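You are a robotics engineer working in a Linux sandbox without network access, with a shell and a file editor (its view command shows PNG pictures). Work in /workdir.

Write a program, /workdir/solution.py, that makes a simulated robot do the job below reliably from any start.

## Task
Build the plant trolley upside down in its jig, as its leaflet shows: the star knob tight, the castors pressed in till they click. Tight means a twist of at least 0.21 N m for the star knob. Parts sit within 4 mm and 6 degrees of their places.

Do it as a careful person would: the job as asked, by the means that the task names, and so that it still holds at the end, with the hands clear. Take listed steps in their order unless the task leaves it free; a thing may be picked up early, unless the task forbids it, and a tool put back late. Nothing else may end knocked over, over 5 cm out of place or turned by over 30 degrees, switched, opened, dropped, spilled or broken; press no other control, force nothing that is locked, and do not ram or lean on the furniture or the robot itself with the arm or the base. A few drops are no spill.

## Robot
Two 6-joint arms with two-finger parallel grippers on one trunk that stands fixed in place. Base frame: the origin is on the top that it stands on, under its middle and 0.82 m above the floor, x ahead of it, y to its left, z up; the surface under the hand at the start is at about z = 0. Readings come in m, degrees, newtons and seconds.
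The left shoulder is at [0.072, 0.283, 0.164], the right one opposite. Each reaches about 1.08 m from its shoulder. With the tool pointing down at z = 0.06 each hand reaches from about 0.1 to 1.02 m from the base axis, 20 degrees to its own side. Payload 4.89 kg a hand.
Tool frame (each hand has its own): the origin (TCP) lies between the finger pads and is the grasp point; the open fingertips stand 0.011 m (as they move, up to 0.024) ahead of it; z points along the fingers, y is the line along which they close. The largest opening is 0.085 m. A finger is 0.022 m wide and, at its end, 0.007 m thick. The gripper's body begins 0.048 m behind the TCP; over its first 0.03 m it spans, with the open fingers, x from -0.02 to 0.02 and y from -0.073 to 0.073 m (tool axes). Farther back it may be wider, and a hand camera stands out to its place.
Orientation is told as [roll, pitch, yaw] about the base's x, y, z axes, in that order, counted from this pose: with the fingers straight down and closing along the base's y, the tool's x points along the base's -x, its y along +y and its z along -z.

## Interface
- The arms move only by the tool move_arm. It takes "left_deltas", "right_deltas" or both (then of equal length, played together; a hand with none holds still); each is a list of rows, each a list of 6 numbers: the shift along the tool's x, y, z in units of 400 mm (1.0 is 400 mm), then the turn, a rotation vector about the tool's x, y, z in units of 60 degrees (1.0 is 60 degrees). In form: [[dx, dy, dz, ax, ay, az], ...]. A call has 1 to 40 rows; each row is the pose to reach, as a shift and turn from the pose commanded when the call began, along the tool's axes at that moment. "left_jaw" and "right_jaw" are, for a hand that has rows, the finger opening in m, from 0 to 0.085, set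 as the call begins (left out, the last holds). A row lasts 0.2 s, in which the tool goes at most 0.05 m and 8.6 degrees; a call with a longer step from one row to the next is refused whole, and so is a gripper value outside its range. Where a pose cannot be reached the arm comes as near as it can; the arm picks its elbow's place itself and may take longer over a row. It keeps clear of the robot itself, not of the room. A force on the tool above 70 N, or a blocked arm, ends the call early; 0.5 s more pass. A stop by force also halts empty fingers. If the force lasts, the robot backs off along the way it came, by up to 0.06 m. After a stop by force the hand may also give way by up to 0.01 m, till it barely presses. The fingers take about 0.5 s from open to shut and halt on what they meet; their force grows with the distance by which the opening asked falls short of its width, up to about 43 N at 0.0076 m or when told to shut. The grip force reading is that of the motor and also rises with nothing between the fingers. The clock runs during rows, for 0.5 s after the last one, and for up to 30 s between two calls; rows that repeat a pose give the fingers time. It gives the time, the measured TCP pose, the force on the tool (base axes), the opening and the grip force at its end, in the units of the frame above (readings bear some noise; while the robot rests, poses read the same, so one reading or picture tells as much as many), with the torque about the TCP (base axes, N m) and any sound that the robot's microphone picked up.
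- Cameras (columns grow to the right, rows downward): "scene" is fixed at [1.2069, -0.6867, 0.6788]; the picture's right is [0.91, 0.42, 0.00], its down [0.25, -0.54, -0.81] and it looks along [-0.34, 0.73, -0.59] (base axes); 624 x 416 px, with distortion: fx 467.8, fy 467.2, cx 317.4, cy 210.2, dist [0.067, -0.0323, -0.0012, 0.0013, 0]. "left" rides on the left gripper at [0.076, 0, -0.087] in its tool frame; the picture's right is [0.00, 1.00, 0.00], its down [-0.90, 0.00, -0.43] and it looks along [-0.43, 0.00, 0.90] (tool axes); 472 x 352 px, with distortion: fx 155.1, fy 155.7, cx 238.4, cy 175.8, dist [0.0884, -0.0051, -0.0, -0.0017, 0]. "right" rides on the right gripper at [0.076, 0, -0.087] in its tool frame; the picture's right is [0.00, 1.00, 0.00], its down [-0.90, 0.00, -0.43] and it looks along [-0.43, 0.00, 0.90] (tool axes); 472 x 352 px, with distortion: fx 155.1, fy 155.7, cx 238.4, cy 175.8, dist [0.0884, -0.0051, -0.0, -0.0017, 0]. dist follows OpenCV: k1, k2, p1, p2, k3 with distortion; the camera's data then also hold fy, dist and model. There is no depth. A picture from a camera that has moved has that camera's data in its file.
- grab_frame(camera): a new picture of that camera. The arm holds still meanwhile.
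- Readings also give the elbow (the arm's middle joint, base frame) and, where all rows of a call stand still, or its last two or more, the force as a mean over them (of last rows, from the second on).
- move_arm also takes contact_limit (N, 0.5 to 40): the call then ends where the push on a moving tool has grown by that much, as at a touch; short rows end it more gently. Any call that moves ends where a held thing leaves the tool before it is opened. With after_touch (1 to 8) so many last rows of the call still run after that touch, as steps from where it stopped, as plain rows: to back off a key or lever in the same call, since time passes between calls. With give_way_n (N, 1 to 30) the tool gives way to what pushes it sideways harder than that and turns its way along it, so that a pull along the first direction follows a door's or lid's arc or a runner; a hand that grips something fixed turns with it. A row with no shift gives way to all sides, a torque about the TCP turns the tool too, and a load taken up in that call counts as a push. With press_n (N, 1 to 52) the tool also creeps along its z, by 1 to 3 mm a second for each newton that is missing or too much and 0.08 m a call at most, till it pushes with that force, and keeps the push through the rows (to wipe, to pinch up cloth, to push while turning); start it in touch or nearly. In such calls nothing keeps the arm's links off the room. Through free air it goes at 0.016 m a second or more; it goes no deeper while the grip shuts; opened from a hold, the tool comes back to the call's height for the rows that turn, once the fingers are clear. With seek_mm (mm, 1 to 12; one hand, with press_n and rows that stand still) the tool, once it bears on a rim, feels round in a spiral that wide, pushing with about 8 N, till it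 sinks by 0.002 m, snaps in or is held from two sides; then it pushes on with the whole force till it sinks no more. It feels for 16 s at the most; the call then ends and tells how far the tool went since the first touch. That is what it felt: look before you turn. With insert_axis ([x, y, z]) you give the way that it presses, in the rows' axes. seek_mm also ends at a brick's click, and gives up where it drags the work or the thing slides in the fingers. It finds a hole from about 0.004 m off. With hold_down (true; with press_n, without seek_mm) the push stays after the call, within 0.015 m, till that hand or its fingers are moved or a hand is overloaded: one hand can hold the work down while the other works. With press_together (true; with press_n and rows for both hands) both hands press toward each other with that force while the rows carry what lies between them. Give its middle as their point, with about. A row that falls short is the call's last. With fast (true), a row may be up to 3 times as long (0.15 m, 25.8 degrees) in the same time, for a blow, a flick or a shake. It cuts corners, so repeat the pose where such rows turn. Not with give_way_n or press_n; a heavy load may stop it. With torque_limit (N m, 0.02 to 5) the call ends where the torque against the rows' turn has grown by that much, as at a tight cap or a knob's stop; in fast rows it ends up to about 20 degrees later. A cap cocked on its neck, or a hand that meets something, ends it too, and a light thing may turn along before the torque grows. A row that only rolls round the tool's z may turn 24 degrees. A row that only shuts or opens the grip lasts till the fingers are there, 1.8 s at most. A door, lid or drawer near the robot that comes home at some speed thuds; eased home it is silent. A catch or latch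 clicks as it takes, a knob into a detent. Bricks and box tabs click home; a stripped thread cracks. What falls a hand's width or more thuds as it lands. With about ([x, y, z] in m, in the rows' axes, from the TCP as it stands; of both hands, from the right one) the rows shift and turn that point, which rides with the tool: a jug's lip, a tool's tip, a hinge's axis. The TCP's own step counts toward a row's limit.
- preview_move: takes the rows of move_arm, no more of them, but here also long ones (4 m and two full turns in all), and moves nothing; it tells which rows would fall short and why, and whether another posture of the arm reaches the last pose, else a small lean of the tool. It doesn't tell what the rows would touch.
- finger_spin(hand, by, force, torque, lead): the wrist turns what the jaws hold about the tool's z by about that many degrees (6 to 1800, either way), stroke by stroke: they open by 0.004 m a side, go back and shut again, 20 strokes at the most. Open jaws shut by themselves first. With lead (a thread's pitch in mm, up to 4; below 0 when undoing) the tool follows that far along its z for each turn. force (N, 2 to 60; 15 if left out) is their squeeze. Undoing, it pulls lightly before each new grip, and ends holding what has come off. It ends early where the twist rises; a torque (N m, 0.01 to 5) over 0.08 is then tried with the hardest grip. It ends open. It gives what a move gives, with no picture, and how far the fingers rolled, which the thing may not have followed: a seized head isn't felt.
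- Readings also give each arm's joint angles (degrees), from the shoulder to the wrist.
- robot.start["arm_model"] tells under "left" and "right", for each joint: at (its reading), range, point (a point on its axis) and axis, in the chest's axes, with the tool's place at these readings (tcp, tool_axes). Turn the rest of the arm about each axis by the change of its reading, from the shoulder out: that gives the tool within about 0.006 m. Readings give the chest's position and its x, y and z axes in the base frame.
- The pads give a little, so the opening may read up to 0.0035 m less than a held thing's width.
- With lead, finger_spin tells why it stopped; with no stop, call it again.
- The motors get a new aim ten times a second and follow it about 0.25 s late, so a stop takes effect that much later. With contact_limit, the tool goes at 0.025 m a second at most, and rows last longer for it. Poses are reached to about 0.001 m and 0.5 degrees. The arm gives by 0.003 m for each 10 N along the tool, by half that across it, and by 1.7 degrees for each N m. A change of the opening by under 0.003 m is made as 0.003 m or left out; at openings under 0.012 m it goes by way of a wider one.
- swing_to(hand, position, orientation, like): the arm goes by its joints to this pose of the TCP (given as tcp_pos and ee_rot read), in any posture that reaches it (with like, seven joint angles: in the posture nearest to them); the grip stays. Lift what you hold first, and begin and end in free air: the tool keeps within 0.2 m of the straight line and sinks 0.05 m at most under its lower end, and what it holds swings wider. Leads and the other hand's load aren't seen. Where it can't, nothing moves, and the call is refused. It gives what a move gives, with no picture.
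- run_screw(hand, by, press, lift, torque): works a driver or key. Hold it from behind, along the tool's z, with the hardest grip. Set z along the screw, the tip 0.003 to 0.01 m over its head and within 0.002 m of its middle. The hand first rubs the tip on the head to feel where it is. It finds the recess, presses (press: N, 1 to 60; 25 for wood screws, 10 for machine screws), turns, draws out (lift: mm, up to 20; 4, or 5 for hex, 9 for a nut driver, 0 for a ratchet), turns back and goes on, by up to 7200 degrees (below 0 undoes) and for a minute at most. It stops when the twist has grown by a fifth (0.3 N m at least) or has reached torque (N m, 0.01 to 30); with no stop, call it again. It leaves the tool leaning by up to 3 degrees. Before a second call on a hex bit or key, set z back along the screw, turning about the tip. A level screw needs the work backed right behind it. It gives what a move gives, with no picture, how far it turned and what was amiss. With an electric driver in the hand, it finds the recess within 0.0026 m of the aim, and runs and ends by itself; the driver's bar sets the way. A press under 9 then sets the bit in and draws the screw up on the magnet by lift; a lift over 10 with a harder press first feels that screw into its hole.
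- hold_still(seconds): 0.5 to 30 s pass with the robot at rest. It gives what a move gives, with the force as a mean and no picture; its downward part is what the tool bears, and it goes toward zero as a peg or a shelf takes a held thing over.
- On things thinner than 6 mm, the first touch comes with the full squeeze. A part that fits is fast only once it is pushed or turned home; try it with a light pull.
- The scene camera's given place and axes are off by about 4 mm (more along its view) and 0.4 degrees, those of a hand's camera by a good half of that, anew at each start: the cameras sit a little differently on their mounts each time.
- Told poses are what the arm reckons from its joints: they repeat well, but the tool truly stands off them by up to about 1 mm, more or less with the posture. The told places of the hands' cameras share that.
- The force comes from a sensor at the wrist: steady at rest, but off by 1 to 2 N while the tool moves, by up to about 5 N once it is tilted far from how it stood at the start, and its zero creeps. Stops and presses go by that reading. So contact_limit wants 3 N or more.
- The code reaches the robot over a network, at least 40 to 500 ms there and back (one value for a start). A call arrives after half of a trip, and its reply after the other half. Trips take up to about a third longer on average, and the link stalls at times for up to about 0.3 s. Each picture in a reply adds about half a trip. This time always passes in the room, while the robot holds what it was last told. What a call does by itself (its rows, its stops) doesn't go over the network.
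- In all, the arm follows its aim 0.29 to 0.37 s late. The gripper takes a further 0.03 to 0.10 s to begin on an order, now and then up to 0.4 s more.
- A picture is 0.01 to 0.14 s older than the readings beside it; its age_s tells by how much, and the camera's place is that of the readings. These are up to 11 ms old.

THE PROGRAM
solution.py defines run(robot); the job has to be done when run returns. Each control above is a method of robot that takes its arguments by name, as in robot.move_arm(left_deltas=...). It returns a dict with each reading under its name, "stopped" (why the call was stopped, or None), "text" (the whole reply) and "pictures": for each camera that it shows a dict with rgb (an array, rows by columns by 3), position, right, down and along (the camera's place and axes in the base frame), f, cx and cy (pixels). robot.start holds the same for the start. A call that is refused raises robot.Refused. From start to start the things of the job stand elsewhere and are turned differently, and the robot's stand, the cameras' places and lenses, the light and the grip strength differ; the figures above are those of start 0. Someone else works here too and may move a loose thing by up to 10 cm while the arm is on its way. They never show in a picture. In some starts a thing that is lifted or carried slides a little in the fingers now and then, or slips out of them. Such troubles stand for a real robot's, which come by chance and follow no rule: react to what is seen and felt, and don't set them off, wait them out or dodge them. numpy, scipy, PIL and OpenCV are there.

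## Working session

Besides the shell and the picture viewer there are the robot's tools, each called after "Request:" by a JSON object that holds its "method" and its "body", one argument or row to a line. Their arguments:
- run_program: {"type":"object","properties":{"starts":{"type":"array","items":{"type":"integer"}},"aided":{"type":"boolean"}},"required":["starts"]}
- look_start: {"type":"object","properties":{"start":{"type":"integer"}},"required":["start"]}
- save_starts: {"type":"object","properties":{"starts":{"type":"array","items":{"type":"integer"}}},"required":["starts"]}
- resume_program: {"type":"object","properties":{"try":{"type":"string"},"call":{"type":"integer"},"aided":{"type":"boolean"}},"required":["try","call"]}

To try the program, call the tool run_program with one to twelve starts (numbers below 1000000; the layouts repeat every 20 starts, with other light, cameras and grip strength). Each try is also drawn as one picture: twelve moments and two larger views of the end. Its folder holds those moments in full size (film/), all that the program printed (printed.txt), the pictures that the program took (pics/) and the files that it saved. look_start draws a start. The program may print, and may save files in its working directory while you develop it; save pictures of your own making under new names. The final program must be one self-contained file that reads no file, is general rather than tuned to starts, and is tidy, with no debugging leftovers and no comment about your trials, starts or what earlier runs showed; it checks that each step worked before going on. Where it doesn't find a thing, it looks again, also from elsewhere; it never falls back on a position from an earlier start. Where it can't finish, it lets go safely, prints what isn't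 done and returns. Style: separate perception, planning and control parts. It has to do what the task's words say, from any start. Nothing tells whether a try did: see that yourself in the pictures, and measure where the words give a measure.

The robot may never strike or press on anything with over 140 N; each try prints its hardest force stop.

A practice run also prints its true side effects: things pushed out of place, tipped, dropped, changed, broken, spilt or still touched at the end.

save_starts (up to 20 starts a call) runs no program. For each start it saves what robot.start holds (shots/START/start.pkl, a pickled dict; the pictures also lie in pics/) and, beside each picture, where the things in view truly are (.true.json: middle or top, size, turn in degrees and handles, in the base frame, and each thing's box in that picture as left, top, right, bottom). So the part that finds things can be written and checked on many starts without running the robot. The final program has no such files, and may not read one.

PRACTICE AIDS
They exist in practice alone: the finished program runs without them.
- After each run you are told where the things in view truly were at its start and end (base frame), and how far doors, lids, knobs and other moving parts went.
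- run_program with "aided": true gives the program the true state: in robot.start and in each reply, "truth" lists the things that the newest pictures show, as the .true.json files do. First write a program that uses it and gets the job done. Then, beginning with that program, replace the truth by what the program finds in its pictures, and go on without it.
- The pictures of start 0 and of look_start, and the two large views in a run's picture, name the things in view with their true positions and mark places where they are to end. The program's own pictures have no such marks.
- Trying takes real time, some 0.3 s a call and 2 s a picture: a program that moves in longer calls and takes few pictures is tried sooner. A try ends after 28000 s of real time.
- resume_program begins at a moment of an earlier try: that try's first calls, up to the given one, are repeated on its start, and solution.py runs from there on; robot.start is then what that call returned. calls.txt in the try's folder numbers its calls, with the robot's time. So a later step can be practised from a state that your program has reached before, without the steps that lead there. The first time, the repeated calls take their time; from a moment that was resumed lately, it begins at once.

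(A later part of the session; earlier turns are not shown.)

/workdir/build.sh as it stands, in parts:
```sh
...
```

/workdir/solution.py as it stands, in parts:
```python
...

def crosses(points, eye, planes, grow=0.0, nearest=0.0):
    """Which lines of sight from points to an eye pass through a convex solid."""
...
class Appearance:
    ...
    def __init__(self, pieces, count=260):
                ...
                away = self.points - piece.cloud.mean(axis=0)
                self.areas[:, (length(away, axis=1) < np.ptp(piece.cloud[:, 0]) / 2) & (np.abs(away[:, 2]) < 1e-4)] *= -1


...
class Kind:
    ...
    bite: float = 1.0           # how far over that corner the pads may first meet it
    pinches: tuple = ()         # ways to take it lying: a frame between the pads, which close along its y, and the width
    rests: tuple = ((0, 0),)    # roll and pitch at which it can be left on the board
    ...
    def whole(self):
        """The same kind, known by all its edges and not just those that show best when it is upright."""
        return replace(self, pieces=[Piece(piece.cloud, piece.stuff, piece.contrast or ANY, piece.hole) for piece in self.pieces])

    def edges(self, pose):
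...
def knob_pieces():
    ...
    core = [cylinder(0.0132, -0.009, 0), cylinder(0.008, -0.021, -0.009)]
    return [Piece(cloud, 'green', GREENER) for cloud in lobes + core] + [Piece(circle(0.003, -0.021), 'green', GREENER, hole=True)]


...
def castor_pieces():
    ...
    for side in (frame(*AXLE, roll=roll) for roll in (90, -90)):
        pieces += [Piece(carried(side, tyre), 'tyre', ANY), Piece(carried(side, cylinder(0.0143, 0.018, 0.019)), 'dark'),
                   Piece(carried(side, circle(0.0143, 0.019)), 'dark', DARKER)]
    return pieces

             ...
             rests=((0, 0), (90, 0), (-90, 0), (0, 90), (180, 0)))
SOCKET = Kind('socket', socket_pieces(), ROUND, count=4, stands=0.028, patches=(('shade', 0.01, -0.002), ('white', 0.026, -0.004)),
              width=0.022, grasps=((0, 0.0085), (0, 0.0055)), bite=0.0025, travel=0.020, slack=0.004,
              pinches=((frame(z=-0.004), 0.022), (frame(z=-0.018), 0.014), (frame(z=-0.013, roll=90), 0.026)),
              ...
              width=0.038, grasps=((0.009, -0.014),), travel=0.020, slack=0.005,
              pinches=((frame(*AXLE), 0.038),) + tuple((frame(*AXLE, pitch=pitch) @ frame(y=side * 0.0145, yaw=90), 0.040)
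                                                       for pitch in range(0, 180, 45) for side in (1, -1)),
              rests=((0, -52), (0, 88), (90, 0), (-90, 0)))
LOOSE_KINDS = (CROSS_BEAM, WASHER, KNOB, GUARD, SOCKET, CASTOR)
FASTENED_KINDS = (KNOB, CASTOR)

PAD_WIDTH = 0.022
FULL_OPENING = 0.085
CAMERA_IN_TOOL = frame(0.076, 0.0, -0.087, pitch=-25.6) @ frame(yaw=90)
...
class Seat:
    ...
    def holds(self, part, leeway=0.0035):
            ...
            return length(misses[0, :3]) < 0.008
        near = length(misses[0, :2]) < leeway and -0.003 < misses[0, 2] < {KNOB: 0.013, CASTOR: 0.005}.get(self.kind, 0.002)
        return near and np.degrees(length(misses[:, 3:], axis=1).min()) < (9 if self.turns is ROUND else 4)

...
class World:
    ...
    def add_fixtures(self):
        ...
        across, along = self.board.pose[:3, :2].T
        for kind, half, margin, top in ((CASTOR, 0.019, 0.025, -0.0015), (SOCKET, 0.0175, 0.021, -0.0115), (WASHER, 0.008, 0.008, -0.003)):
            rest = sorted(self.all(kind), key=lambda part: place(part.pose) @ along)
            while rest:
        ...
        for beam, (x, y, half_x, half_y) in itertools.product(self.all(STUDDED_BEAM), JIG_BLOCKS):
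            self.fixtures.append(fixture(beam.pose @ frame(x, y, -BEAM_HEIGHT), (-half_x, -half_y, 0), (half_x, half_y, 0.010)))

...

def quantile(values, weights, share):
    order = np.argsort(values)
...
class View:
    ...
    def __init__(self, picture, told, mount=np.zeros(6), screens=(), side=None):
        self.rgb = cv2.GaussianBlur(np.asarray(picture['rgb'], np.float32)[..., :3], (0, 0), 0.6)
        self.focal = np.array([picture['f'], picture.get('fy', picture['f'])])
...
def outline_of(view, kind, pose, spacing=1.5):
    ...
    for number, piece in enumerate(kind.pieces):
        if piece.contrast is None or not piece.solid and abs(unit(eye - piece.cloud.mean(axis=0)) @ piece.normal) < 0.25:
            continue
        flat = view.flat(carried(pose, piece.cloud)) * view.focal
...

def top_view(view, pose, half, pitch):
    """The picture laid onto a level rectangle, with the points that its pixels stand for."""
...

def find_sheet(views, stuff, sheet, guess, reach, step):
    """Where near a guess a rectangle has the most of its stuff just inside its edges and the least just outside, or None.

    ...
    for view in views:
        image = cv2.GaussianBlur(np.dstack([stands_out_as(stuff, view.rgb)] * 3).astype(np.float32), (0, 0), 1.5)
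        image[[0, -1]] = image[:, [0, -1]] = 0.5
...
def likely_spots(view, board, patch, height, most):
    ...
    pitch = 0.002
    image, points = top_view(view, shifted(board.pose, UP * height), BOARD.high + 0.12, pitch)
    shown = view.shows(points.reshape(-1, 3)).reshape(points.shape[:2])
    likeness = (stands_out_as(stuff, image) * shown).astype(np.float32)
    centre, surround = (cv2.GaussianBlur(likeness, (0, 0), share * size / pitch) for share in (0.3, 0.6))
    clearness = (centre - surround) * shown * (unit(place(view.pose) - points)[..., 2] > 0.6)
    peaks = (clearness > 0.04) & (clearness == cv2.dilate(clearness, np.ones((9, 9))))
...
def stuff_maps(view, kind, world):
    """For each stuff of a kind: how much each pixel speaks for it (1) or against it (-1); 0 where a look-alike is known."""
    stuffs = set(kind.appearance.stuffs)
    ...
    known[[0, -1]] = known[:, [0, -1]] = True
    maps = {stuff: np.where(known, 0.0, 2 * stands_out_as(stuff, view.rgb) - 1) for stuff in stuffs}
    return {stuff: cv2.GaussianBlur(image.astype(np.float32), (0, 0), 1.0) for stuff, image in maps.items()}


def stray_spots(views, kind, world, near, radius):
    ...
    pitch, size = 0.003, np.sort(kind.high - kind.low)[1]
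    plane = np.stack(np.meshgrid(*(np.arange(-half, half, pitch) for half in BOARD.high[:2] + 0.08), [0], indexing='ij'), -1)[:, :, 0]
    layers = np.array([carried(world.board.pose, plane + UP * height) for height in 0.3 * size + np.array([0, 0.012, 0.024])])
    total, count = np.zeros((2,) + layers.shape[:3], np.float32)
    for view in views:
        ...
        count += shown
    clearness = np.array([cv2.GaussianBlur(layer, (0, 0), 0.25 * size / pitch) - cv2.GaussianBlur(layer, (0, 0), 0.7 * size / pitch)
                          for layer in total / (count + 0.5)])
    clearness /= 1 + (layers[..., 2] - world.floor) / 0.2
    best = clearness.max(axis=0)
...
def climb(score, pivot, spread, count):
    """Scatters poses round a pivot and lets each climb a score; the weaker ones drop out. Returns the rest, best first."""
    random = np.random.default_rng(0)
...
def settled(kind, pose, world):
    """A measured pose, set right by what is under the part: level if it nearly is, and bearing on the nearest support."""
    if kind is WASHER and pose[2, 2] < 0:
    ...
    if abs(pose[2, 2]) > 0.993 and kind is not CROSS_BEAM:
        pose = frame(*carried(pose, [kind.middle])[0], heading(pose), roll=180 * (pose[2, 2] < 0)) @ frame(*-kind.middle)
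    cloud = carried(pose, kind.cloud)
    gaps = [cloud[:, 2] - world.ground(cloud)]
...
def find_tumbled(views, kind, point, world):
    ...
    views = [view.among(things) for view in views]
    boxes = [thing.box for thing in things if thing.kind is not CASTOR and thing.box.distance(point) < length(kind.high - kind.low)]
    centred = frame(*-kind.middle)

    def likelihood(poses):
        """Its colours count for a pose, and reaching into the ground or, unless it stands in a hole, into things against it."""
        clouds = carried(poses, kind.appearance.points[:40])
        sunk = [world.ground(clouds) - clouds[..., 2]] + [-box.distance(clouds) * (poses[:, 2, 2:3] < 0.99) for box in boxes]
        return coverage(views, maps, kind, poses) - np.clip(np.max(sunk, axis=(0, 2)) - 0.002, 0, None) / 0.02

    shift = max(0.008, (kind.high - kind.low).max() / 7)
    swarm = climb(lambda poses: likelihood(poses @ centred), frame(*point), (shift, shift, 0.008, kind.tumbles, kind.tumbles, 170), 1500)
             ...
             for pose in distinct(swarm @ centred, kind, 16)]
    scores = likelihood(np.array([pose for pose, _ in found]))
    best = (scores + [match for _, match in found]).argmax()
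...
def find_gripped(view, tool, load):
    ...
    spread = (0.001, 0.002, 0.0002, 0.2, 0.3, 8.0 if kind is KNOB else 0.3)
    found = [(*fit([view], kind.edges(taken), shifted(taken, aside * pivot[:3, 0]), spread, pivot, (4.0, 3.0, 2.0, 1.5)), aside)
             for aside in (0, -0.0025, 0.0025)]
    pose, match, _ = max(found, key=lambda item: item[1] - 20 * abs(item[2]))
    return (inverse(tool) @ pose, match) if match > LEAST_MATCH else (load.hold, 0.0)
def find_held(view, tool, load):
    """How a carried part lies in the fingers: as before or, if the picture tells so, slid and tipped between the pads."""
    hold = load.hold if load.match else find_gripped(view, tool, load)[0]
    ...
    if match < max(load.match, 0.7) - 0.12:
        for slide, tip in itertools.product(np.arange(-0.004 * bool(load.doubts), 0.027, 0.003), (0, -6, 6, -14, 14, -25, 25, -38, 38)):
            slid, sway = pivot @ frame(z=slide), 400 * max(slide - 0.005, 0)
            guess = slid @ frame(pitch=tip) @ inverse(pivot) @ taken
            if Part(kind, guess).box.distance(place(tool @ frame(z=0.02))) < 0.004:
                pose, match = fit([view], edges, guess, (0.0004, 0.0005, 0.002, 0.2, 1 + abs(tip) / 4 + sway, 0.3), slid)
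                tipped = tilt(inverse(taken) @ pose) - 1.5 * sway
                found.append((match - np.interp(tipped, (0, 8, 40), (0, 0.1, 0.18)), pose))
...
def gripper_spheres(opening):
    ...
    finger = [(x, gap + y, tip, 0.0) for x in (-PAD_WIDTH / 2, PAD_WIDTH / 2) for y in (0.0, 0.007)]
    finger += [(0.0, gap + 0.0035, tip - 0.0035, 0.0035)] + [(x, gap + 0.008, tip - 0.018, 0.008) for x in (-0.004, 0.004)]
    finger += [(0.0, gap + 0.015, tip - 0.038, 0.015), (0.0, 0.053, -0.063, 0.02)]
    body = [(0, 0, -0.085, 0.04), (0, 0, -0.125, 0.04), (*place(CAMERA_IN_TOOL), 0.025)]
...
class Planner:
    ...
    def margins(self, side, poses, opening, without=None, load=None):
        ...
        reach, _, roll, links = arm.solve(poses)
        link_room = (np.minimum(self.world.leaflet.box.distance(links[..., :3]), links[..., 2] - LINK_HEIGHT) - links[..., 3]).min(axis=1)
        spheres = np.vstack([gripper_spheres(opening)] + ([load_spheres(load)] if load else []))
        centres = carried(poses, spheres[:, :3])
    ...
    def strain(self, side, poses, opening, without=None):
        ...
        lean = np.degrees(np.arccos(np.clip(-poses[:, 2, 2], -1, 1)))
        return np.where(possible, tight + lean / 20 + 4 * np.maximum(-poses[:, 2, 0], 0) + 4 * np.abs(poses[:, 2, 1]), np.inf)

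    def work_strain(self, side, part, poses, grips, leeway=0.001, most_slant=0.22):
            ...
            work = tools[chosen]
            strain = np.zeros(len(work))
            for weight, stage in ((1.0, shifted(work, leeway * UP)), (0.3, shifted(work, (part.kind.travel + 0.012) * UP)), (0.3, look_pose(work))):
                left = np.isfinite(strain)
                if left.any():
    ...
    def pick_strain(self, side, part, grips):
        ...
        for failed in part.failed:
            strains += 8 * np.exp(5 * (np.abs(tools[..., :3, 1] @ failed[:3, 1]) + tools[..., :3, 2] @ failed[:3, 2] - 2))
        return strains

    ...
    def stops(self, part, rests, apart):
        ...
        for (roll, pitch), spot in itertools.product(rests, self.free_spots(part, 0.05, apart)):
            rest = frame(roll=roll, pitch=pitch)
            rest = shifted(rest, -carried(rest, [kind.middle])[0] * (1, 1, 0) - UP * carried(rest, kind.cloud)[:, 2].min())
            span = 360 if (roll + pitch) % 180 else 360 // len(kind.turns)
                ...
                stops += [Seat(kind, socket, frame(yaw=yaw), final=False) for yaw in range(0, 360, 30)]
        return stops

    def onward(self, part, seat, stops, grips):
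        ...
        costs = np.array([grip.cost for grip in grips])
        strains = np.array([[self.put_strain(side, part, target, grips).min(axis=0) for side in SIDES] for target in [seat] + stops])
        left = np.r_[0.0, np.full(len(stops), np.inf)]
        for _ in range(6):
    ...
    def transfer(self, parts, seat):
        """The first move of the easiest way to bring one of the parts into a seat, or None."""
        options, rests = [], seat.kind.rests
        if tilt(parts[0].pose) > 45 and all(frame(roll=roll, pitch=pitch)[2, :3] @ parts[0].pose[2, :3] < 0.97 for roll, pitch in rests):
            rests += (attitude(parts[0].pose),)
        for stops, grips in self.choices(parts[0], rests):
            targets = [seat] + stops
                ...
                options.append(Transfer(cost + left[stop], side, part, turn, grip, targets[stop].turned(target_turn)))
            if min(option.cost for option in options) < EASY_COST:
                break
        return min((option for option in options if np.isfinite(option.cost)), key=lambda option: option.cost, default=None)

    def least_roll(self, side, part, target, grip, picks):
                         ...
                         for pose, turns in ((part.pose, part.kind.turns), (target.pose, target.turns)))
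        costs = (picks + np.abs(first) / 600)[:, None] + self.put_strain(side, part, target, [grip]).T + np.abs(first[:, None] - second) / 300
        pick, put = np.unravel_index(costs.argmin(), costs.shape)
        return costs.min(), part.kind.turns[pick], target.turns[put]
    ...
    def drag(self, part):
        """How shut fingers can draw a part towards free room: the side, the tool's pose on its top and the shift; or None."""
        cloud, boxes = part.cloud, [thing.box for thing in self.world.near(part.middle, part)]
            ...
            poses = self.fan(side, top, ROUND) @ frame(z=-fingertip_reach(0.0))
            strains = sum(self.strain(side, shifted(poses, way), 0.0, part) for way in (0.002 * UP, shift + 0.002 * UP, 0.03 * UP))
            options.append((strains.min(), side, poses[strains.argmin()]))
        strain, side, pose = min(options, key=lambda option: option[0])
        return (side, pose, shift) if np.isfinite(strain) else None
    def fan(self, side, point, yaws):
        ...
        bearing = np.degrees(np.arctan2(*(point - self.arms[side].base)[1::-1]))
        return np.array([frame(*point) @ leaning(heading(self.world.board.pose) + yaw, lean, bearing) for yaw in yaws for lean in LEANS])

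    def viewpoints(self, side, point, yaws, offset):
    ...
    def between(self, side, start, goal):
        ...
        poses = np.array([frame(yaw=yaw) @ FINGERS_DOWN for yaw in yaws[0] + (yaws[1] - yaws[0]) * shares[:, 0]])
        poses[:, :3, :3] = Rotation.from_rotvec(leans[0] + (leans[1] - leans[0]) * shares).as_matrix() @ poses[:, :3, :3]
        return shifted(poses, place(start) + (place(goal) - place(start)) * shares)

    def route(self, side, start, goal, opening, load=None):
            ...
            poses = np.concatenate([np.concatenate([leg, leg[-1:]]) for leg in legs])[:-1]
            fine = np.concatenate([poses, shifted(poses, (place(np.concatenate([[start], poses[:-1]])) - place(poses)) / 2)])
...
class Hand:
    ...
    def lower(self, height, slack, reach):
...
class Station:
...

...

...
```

```bash
cd /workdir/dev; cp -r ../src /tmp/src_before; cat > e2.py <<'E'
from ed import *
# ---- head
sub(H,"""                self.areas[:, (length(away, axis=1) < np.ptp(piece.cloud[:, 0]) / 2) & (np.abs(away[:, 2]) < 1e-4)] *= -1
""","""                in_hole = (length(away, axis=1) < np.ptp(piece.cloud[:, 0]) / 2) & (np.abs(away[:, 2]) < 1e-4)
                self.areas[:, in_hole] *= -1
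""")
sub(H,"# ways to take it lying: a frame between the pads, which close along its y, and the width","# ways to take it lying: a frame between the pads, with y across them, and the width")
sub(H,"""        return replace(self, pieces=[Piece(piece.cloud, piece.stuff, piece.contrast or ANY, piece.hole) for piece in self.pieces])
""","""        pieces = [Piece(piece.cloud, piece.stuff, piece.contrast or ANY, piece.hole) for piece in self.pieces]
        return replace(self, pieces=pieces)
""")
sub(H,"""    return [Piece(cloud, 'green', GREENER) for cloud in lobes + core] + [Piece(circle(0.003, -0.021), 'green', GREENER, hole=True)]
""","""    bore = Piece(circle(0.003, -0.021), 'green', GREENER, hole=True)
    return [Piece(cloud, 'green', GREENER) for cloud in lobes + core] + [bore]
""")
sub(H,"""        pieces += [Piece(carried(side, tyre), 'tyre', ANY), Piece(carried(side, cylinder(0.0143, 0.018, 0.019)), 'dark'),
""","""        pieces += [Piece(carried(side, tyre), 'tyre', ANY),
                   Piece(carried(side, cylinder(0.0143, 0.018, 0.019)), 'dark'),
""")
sub(H,"stands=0.028, patches=(('shade', 0.01, -0.002), ('white', 0.026, -0.004)),","stands=0.028,\n              patches=(('shade', 0.01, -0.002), ('white', 0.026, -0.004)),")
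sub(H,"""              pinches=((frame(*AXLE), 0.038),) + tuple((frame(*AXLE, pitch=pitch) @ frame(y=side * 0.0145, yaw=90), 0.040)
                                                       for pitch in range(0, 180, 45) for side in (1, -1)),
""","""              pinches=((frame(*AXLE), 0.038),
                       *((frame(*AXLE, pitch=pitch) @ frame(y=side * 0.0145, yaw=90), 0.040)
                         for pitch in range(0, 180, 45) for side in (1, -1))),
""")
sub(H,"""        near = length(misses[0, :2]) < leeway and -0.003 < misses[0, 2] < {KNOB: 0.013, CASTOR: 0.005}.get(self.kind, 0.002)
""","""        way_to_go = {KNOB: 0.013, CASTOR: 0.005}.get(self.kind, 0.002)
        near = length(misses[0, :2]) < leeway and -0.003 < misses[0, 2] < way_to_go
""")
sub(H,"""        for kind, half, margin, top in ((CASTOR, 0.019, 0.025, -0.0015), (SOCKET, 0.0175, 0.021, -0.0115), (WASHER, 0.008, 0.008, -0.003)):
""","""        for kind, half, margin, top in RACKS:
""")
sub(H,"FASTENED_KINDS = (KNOB, CASTOR)\n","""FASTENED_KINDS = (KNOB, CASTOR)
# What a kind is laid out on: half its width, how far it goes on past the last part, and its top from the parts' origin.
RACKS = ((CASTOR, 0.019, 0.025, -0.0015), (SOCKET, 0.0175, 0.021, -0.0115), (WASHER, 0.008, 0.008, -0.003))
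""")
sub(H,"""            self.fixtures.append(fixture(beam.pose @ frame(x, y, -BEAM_HEIGHT), (-half_x, -half_y, 0), (half_x, half_y, 0.010)))""",
"""            foot = beam.pose @ frame(x, y, -BEAM_HEIGHT)
            self.fixtures.append(fixture(foot, (-half_x, -half_y, 0), (half_x, half_y, 0.010)))""")
# ---- perception
sub(P,"""        if piece.contrast is None or not piece.solid and abs(unit(eye - piece.cloud.mean(axis=0)) @ piece.normal) < 0.25:
""","""        edge_on = not piece.solid and abs(unit(eye - piece.cloud.mean(axis=0)) @ piece.normal) < 0.25
        if piece.contrast is None or edge_on:
""")
sub(P,"Where near a guess a rectangle has the most of its stuff just inside its edges and the least just outside, or None.","Where near a guess a rectangle has its stuff just inside its edges and not just outside, or None.")
sub(P,"For each stuff of a kind: how much each pixel speaks for it (1) or against it (-1); 0 where a look-alike is known.","For each stuff of a kind: how much each pixel speaks for it (1) or against it (-1); 0 on known look-alikes.")
sub(P,"""    plane = np.stack(np.meshgrid(*(np.arange(-half, half, pitch) for half in BOARD.high[:2] + 0.08), [0], indexing='ij'), -1)[:, :, 0]
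    layers = np.array([carried(world.board.pose, plane + UP * height) for height in 0.3 * size + np.array([0, 0.012, 0.024])])
""","""    plane = level_grid(BOARD.high + 0.08, pitch)
    layers = np.array([carried(world.board.pose, plane + UP * (0.3 * size + raised)) for raised in (0, 0.012, 0.024)])
""")
sub(P,"""    clearness = np.array([cv2.GaussianBlur(layer, (0, 0), 0.25 * size / pitch) - cv2.GaussianBlur(layer, (0, 0), 0.7 * size / pitch)
                          for layer in total / (count + 0.5)])
""","""    clearness = np.array([blurred(layer, 0.25 * size / pitch) - blurred(layer, 0.7 * size / pitch)
                          for layer in total / (count + 0.5)])
""")
sub(P,"""def quantile(values""","""def blurred(image, pixels):
    return cv2.GaussianBlur(image.astype(np.float32), (0, 0), pixels)


def quantile(values""")
sub(P,"cv2.GaussianBlur(np.asarray(picture['rgb'], np.float32)[..., :3], (0, 0), 0.6)","blurred(np.asarray(picture['rgb'])[..., :3], 0.6)")
sub(P,"cv2.GaussianBlur(np.dstack([stands_out_as(stuff, view.rgb)] * 3).astype(np.float32), (0, 0), 1.5)","blurred(np.dstack([stands_out_as(stuff, view.rgb)] * 3), 1.5)")
sub(P,"""    maps = {stuff: np.where(known, 0.0, 2 * stands_out_as(stuff, view.rgb) - 1) for stuff in stuffs}
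    return {stuff: cv2.GaussianBlur(image.astype(np.float32), (0, 0), 1.0) for stuff, image in maps.items()}
""","""    return {stuff: blurred(np.where(known, 0.0, 2 * stands_out_as(stuff, view.rgb) - 1), 1.0) for stuff in stuffs}
""")
between(P,"def top_view(","def find_sheet(","")
sub(P,"""    image, points = top_view(view, shifted(board.pose, UP * height), BOARD.high + 0.12, pitch)
""","""    points = carried(shifted(board.pose, UP * height), level_grid(BOARD.high + 0.12, pitch))
""")
sub(P,"""    likeness = (stands_out_as(stuff, image) * shown).astype(np.float32)
    centre, surround = (cv2.GaussianBlur(likeness, (0, 0), share * size / pitch) for share in (0.3, 0.6))
""","""    likeness = stands_out_as(stuff, view.colours(view.project(points))) * shown
    centre, surround = (blurred(likeness, share * size / pitch) for share in (0.3, 0.6))
""")
sub(H,"def crosses(",'''def level_grid(half, pitch):
    """Rows and columns of points that fill a level rectangle round the origin."""
    xs, ys = (np.arange(-extent, extent, pitch) for extent in half[:2])
    return np.stack(np.meshgrid(xs, ys, [0.0], indexing='ij'), axis=-1)[:, :, 0]


def crosses(''')
sub(P,"Scatters poses round a pivot and lets each climb a score; the weaker ones drop out. Returns the rest, best first.","Scatters poses round a pivot and lets each climb a score. Returns those that kept up, the best first.")
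sub(P,"A measured pose, set right by what is under the part: level if it nearly is, and bearing on the nearest support.","A measured pose, set right: level if it nearly is, and bearing on the nearest support under the part.")
sub(P,"""        pose = frame(*carried(pose, [kind.middle])[0], heading(pose), roll=180 * (pose[2, 2] < 0)) @ frame(*-kind.middle)
""","""        pose = frame(*Part(kind, pose).middle, heading(pose), roll=180 * (pose[2, 2] < 0)) @ frame(*-kind.middle)
""")
sub(P,"""    boxes = [thing.box for thing in things if thing.kind is not CASTOR and thing.box.distance(point) < length(kind.high - kind.low)]
    centred = frame(*-kind.middle)
""","""    size, centred = kind.high - kind.low, frame(*-kind.middle)
    boxes = [thing.box for thing in things if thing.kind is not CASTOR and thing.box.distance(point) < length(size)]
""")
sub(P,"Its colours count for a pose, and reaching into the ground or, unless it stands in a hole, into things against it.","Its colours count for a pose; reaching into the ground or, unless upright, into things counts against it.")
sub(P,"""        sunk = [world.ground(clouds) - clouds[..., 2]] + [-box.distance(clouds) * (poses[:, 2, 2:3] < 0.99) for box in boxes]
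""","""        tipped = poses[:, 2, 2:3] < 0.99
        sunk = [world.ground(clouds) - clouds[..., 2]] + [-box.distance(clouds) * tipped for box in boxes]
""")
between(P,"    shift = max(0.008, (kind.high","    scores = likelihood(np.array","""    shift = max(0.008, size.max() / 7)
    wide, narrow = (shift, shift, 0.008, kind.tumbles, kind.tumbles, 170), (0.004, 0.004, 0.004, 10, 10, 10)
    swarm = climb(lambda poses: likelihood(poses @ centred), frame(*point), wide, 1500)
    found = [fit(views, kind.whole, pose, narrow, pose @ inverse(centred), (4.0, 3.0, 2.0, 2.0, 1.5))
             for pose in distinct(swarm @ centred, kind, 16)]
""")
sub(P,"""    found = [(*fit([view], kind.edges(taken), shifted(taken, aside * pivot[:3, 0]), spread, pivot, (4.0, 3.0, 2.0, 1.5)), aside)
             for aside in (0, -0.0025, 0.0025)]
""","""    guesses = {aside: shifted(taken, aside * pivot[:3, 0]) for aside in (0, -0.0025, 0.0025)}
    found = [(*fit([view], kind.edges(taken), guess, spread, pivot, (4.0, 3.0, 2.0, 1.5)), aside)
             for aside, guess in guesses.items()]
""")
sub(P,"How a carried part lies in the fingers: as before or, if the picture tells so, slid and tipped between the pads.","How a carried part lies in the fingers: as before or, if the picture tells so, slid and tipped.")
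sub(P,"""        for slide, tip in itertools.product(np.arange(-0.004 * bool(load.doubts), 0.027, 0.003), (0, -6, 6, -14, 14, -25, 25, -38, 38)):
""","""        slides = np.arange(-0.004 * bool(load.doubts), 0.027, 0.003)
        for slide, tip in itertools.product(slides, (0, -6, 6, -14, 14, -25, 25, -38, 38)):
""")
sub(P,"""                pose, match = fit([view], edges, guess, (0.0004, 0.0005, 0.002, 0.2, 1 + abs(tip) / 4 + sway, 0.3), slid)
""","""                spread = (0.0004, 0.0005, 0.002, 0.2, 1 + abs(tip) / 4 + sway, 0.3)
                pose, match = fit([view], edges, guess, spread, slid)
""")
# ---- planning
sub(G,"""    finger += [(0.0, gap + 0.0035, tip - 0.0035, 0.0035)] + [(x, gap + 0.008, tip - 0.018, 0.008) for x in (-0.004, 0.004)]
    finger += [(0.0, gap + 0.015""","""    finger += [(x, gap + 0.008, tip - 0.018, 0.008) for x in (-0.004, 0.004)]
    finger += [(0.0, gap + 0.0035, tip - 0.0035, 0.0035)]
    finger += [(0.0, gap + 0.015""")
sub(G,"""        link_room = (np.minimum(self.world.leaflet.box.distance(links[..., :3]), links[..., 2] - LINK_HEIGHT) - links[..., 3]).min(axis=1)
""","""        link_gaps = np.minimum(self.world.leaflet.box.distance(links[..., :3]), links[..., 2] - LINK_HEIGHT)
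        link_room = (link_gaps - links[..., 3]).min(axis=1)
""")
sub(G,"""        return np.where(possible, tight + lean / 20 + 4 * np.maximum(-poses[:, 2, 0], 0) + 4 * np.abs(poses[:, 2, 1]), np.inf)
""","""        camera_low, fingers_askew = np.maximum(-poses[:, 2, 0], 0), np.abs(poses[:, 2, 1])
        return np.where(possible, tight + lean / 20 + 4 * (camera_low + fingers_askew), np.inf)
""")
sub(G,"""            strain = np.zeros(len(work))
            for weight, stage in ((1.0, shifted(work, leeway * UP)), (0.3, shifted(work, (part.kind.travel + 0.012) * UP)), (0.3, look_pose(work))):
""","""            strain, over = np.zeros(len(work)), shifted(work, (part.kind.travel + 0.012) * UP)
            for weight, stage in ((1.0, shifted(work, leeway * UP)), (0.3, over), (0.3, look_pose(work))):
""")
sub(G,"""            strains += 8 * np.exp(5 * (np.abs(tools[..., :3, 1] @ failed[:3, 1]) + tools[..., :3, 2] @ failed[:3, 2] - 2))
""","""            likeness = np.abs(tools[..., :3, 1] @ failed[:3, 1]) + tools[..., :3, 2] @ failed[:3, 2]
            strains += 8 * np.exp(5 * (likeness - 2))
""")
between(G,"            rest = frame(roll=roll, pitch=pitch)\n","        return stops\n","""            lying = Part(kind, frame(roll=roll, pitch=pitch))
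            rest = shifted(lying.pose, -np.r_[lying.middle[:2], lying.cloud[:, 2].min()])
            span = 360 if (roll + pitch) % 180 else 360 // len(kind.turns)
            stops += [Seat(kind, board, inverse(board.pose) @ frame(*spot, yaw) @ rest, final=False)
                      for yaw in range(0, span, 30)]
        taken = [place(castor.pose) for castor in self.world.all(CASTOR) if castor is not part]
        for socket in self.world.all(SOCKET) if kind is CASTOR else ():
            if socket.fitted and length(taken - place(socket.pose), axis=1).min() > 0.01:
                stops += [Seat(kind, socket, frame(yaw=yaw), final=False) for yaw in range(0, 360, 30)]
""")
sub(G,"""for side in SIDES] for target in [seat] + stops])""","""for side in SIDES]
                            for target in [seat] + stops])""")
sub(G,"""        options, rests = [], seat.kind.rests
        if tilt(parts[0].pose) > 45 and all(frame(roll=roll, pitch=pitch)[2, :3] @ parts[0].pose[2, :3] < 0.97 for roll, pitch in rests):
            rests += (attitude(parts[0].pose),)
""","""        options, rests, lies = [], seat.kind.rests, parts[0].pose
        if tilt(lies) > 45 and all(frame(roll=roll, pitch=pitch)[2, :3] @ lies[2, :3] < 0.97 for roll, pitch in rests):
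            rests += (attitude(lies),)
""")
sub(G,"""            if min(option.cost for option in options) < EASY_COST:
                break
        return min((option for option in options if np.isfinite(option.cost)), key=lambda option: option.cost, default=None)
""","""            best = min(options, key=lambda option: option.cost)
            if best.cost < EASY_COST:
                break
        return best if np.isfinite(best.cost) else None
""")
sub(G,"""        costs = (picks + np.abs(first) / 600)[:, None] + self.put_strain(side, part, target, [grip]).T + np.abs(first[:, None] - second) / 300
""","""        rolling = np.abs(first[:, None]) / 600 + np.abs(first[:, None] - second) / 300
        costs = picks[:, None] + self.put_strain(side, part, target, [grip]).T + rolling
""")
sub(G,"How shut fingers can draw a part towards free room: the side, the tool's pose on its top and the shift; or None.","How shut fingers can draw a part into the open: the side, the pose on its top and the shift; or None.")
sub(G,"""            strains = sum(self.strain(side, shifted(poses, way), 0.0, part) for way in (0.002 * UP, shift + 0.002 * UP, 0.03 * UP))
""","""            strains = sum(self.strain(side, shifted(poses, way), 0.0, part)
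                          for way in (0.002 * UP, shift + 0.002 * UP, 0.03 * UP))
""")
sub(G,"lean, bearing) for yaw in yaws for lean in LEANS])","lean, bearing)\n                         for yaw in yaws for lean in LEANS])")
sub(G,"""        poses[:, :3, :3] = Rotation.from_rotvec(leans[0] + (leans[1] - leans[0]) * shares).as_matrix() @ poses[:, :3, :3]
""","""        tips = Rotation.from_rotvec(leans[0] + (leans[1] - leans[0]) * shares).as_matrix()
        poses[:, :3, :3] = tips @ poses[:, :3, :3]
""")
sub(G,"""            fine = np.concatenate([poses, shifted(poses, (place(np.concatenate([[start], poses[:-1]])) - place(poses)) / 2)])
""","""            steps = np.diff(np.vstack([place(start), place(poses)]), axis=0)
            fine = np.concatenate([poses, shifted(poses, -steps / 2)])
""")
# ---- control
sub(C,"Goes down to a height, feeling for the way in where it stops short. Tells whether it came within some slack.","Goes down to a height, feeling for the way in if it stops short. Tells whether it came within some slack.")
sub(C,"""        hand.travel(self.planner.route(hand.side, hand.aim, goal, max(hand.opening, opening or 0.0), hand.load), opening)
""","""        widest = max(hand.opening, opening or 0.0)
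        hand.travel(self.planner.route(hand.side, hand.aim, goal, widest, hand.load), opening)
""")
# ---- job
sub(J,"""for _, pose in marks), key=lambda point: self.planner""","""for _, pose in marks),
                        key=lambda point: self.planner""")
sub(J,"""        hand.glide(shifted(hand.aim, max(part.kind.travel + 0.015, self.world.floor + 0.045 - part.cloud[:, 2].min()) * UP))
""","""        rise = max(part.kind.travel + 0.015, self.world.floor + 0.045 - part.cloud[:, 2].min())
        hand.glide(shifted(hand.aim, rise * UP))
""")
sub(J,"""        if not (sight(self.station.look(hand), part, self.world) and seat.holds(part)) or kind is KNOB and not part.fast:
""","""        in_place = sight(self.station.look(hand), part, self.world) and seat.holds(part)
        if not in_place or kind is KNOB and not part.fast:
""")
E
python3 e2.py; cd ..; ./build.sh; awk 'length>120 {print FNR": "$0}' src/*.py; cat > dev/unused.py <<'E'
import ast,collections,re
s=open('/workdir/solution.py').read(); t=ast.parse(s)
names=collections.Counter(re.findall(r'[A-Za-z_]\w*',re.sub(r'""".*?"""|#.*?\n','\n',s,flags=re.S)))
defs=set()
for n in ast.walk(t):
    if isinstance(n,(ast.FunctionDef,ast.ClassDef)): defs.add(n.name)
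    elif isinstance(n,ast.Name) and isinstance(n.ctx,ast.Store): defs.add(n.id)
    elif isinstance(n,ast.Attribute) and isinstance(n.ctx,ast.Store): defs.add(n.attr)
    elif isinstance(n,ast.alias): defs.add(n.asname or n.name)
    elif isinstance(n,ast.arg): defs.add(n.arg)
print('once:',[d for d in defs if names[d]<2])
for f in ast.walk(t):
    if isinstance(f,ast.FunctionDef):
        st={n.id for n in ast.walk(f) if isinstance(n,ast.Name) and isinstance(n.ctx,ast.Store)}|{a.arg for a in f.args.args}; ld={n.id for n in ast.walk(f) if isinstance(n,ast.Name) and isinstance(n.ctx,ast.Load)}
        u=st-ld-{'_','self'}
        if u: print(f.name,u)
import builtins,symtable
g={x.get_name() for x in symtable.symtable(s,'s','exec').get_symbols() if x.is_assigned() or x.is_imported() or x.is_namespace()}
def walk(tb):
    for x in tb.get_symbols():
        if x.is_global() and x.get_name() not in g and not hasattr(builtins,x.get_name()): print('undefined',tb.get_name(),x.get_name())
    for c in tb.get_children(): walk(c)
walk(symtable.symtable(s,'s','exec'))
E
python3 dev/unused.py
```

```text
1985 solution.py
once: ['__post_init__']
```

```bash
cd /workdir/dev; python3 - <<'E'
from ed import *
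sub(J,"    except (Stuck, Setback, robot.Refused) as trouble:\n","    except Exception as trouble:        # whatever it is, the hands still have to let go and withdraw\n")
E
export OMP_NUM_THREADS=1 OPENBLAS_NUM_THREADS=1; (python3 p12.py "[(0.595,0.137,1),(0.58,0.046,0)]"; python3 lb3.py; python3 sv.py 20 10) & (timeout 400 python3 p11.py 1 3 castor 2>&1 | cut -c1-200); wait
```

```text
Traceback (most recent call last):
  File "/workdir/dev/p11.py", line 1, in <module>
    from p4 import *
  File "/workdir/dev/p4.py", line 1, in <module>
    from lib import *
  File "/workdir/dev/lib.py", line 9, in <module>
    CAMT=CAMERA_IN_TOOL
         ^^^^^^^^^^^^^^
NameError: name 'CAMERA_IN_TOOL' is not defined
0.595 0.137 1 end gu(stop) r 97/71 c16; end gu l 45/7 c12; end gu(stop) r 97/72 c5; socket l 99/11 c10
0.58 0.046 0 cross  r 75/12 c6; end gu(stop) r 97/62 c11; end gu(stop) r 97/62 c5
[(284, 'study'), (286, 'study'), (288, 'study')]
0 0.025 [[995.1, 5.0, 18.6], [998.1, 50.0, 18.6]]
    [998.   -2.   24.4] 78 0.71
    [992.1  31.5  25.2] 76 0.69
0 0.25 [[995.1, 5.0, 18.6], [998.1, 50.0, 18.6], [932.2, 173.1, 18.6], [830.1, 47.1, 18.6]]
    [998.   -2.   24.4] 78 0.71
    [992.1  31.5  25.2] 76 0.69
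1 0.025 [[998.1, 5.0, 18.6]]
    [997.4  -2.5  25.6] 75 0.0
1 0.25 [[932.2, 173.1, 18.6], [830.1, 47.1, 18.6], [998.1, 5.0, 18.6], [839.0, -60.9, 18.6]]
    [929.7 161.3  30.5] 155 0.61
    [813.4  66.8  47.3] 86 0.0
21 121 14 cross  0.97 | washer 0.93 BAD[(0.57, [0.99, 0.09])] | star k 0.85 | end gu 0.85 | socket 0.82 BAD[(0.65, [0.98, 0.05])] | castor 0.73 100s
```

```bash
cd /workdir/dev; timeout 400 python3 p11.py 1 2 castor 2>&1 | cut -c1-200; cd ..; ./build.sh dev/tail.py dev/tail_drop.py
```

```text
--- castor (0, -118) [0.822 0.278] yaw -138 gap 18 seat [0.97 0.09]
  stop l w38 c1.5 [0.797 0.256 0.048] ln 13 az   42 cam -138|re 187 ro 129 li  42 h 0.6 -> [0.75  0.239 0.064] ln 53 az  -90 cam  -90|re 224 ro 105 li  59 h29.5 tilt 52 21.9 18.2s
castor l w38 c0.0 [0.75  0.218 0.065] ln 27 az   90 cam   90|re 150 ro 101 li  56 h27.5 -> [0.951 0.09  0.084] ln 25 az   -0 cam  180|re  49 ro 163 li  25 h20.0 tilt 0 8.3 0.1s
--- castor (0, -118) [0.827 0.255] yaw 130 gap 5 seat [0.97 0.09]
  stop l w38 c1.0 [0.806 0.28  0.044] ln 13 az  -50 cam  130|re 195 ro 123 li  88 h 3.8 -> [0.75  0.21  0.061] ln 53 az  -90 cam  -90|re 226 ro 101 li  56 h26.5 tilt 52 20.8 18.2s
castor l w38 c0.0 [0.75  0.193 0.065] ln 27 az   90 cam   90|re 139 ro 103 li  55 h27.5 -> [0.951 0.09  0.084] ln 25 az   -0 cam  180|re  49 ro 163 li  25 h20.0 tilt 0 8.3 0.0s
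2138 solution.py
```

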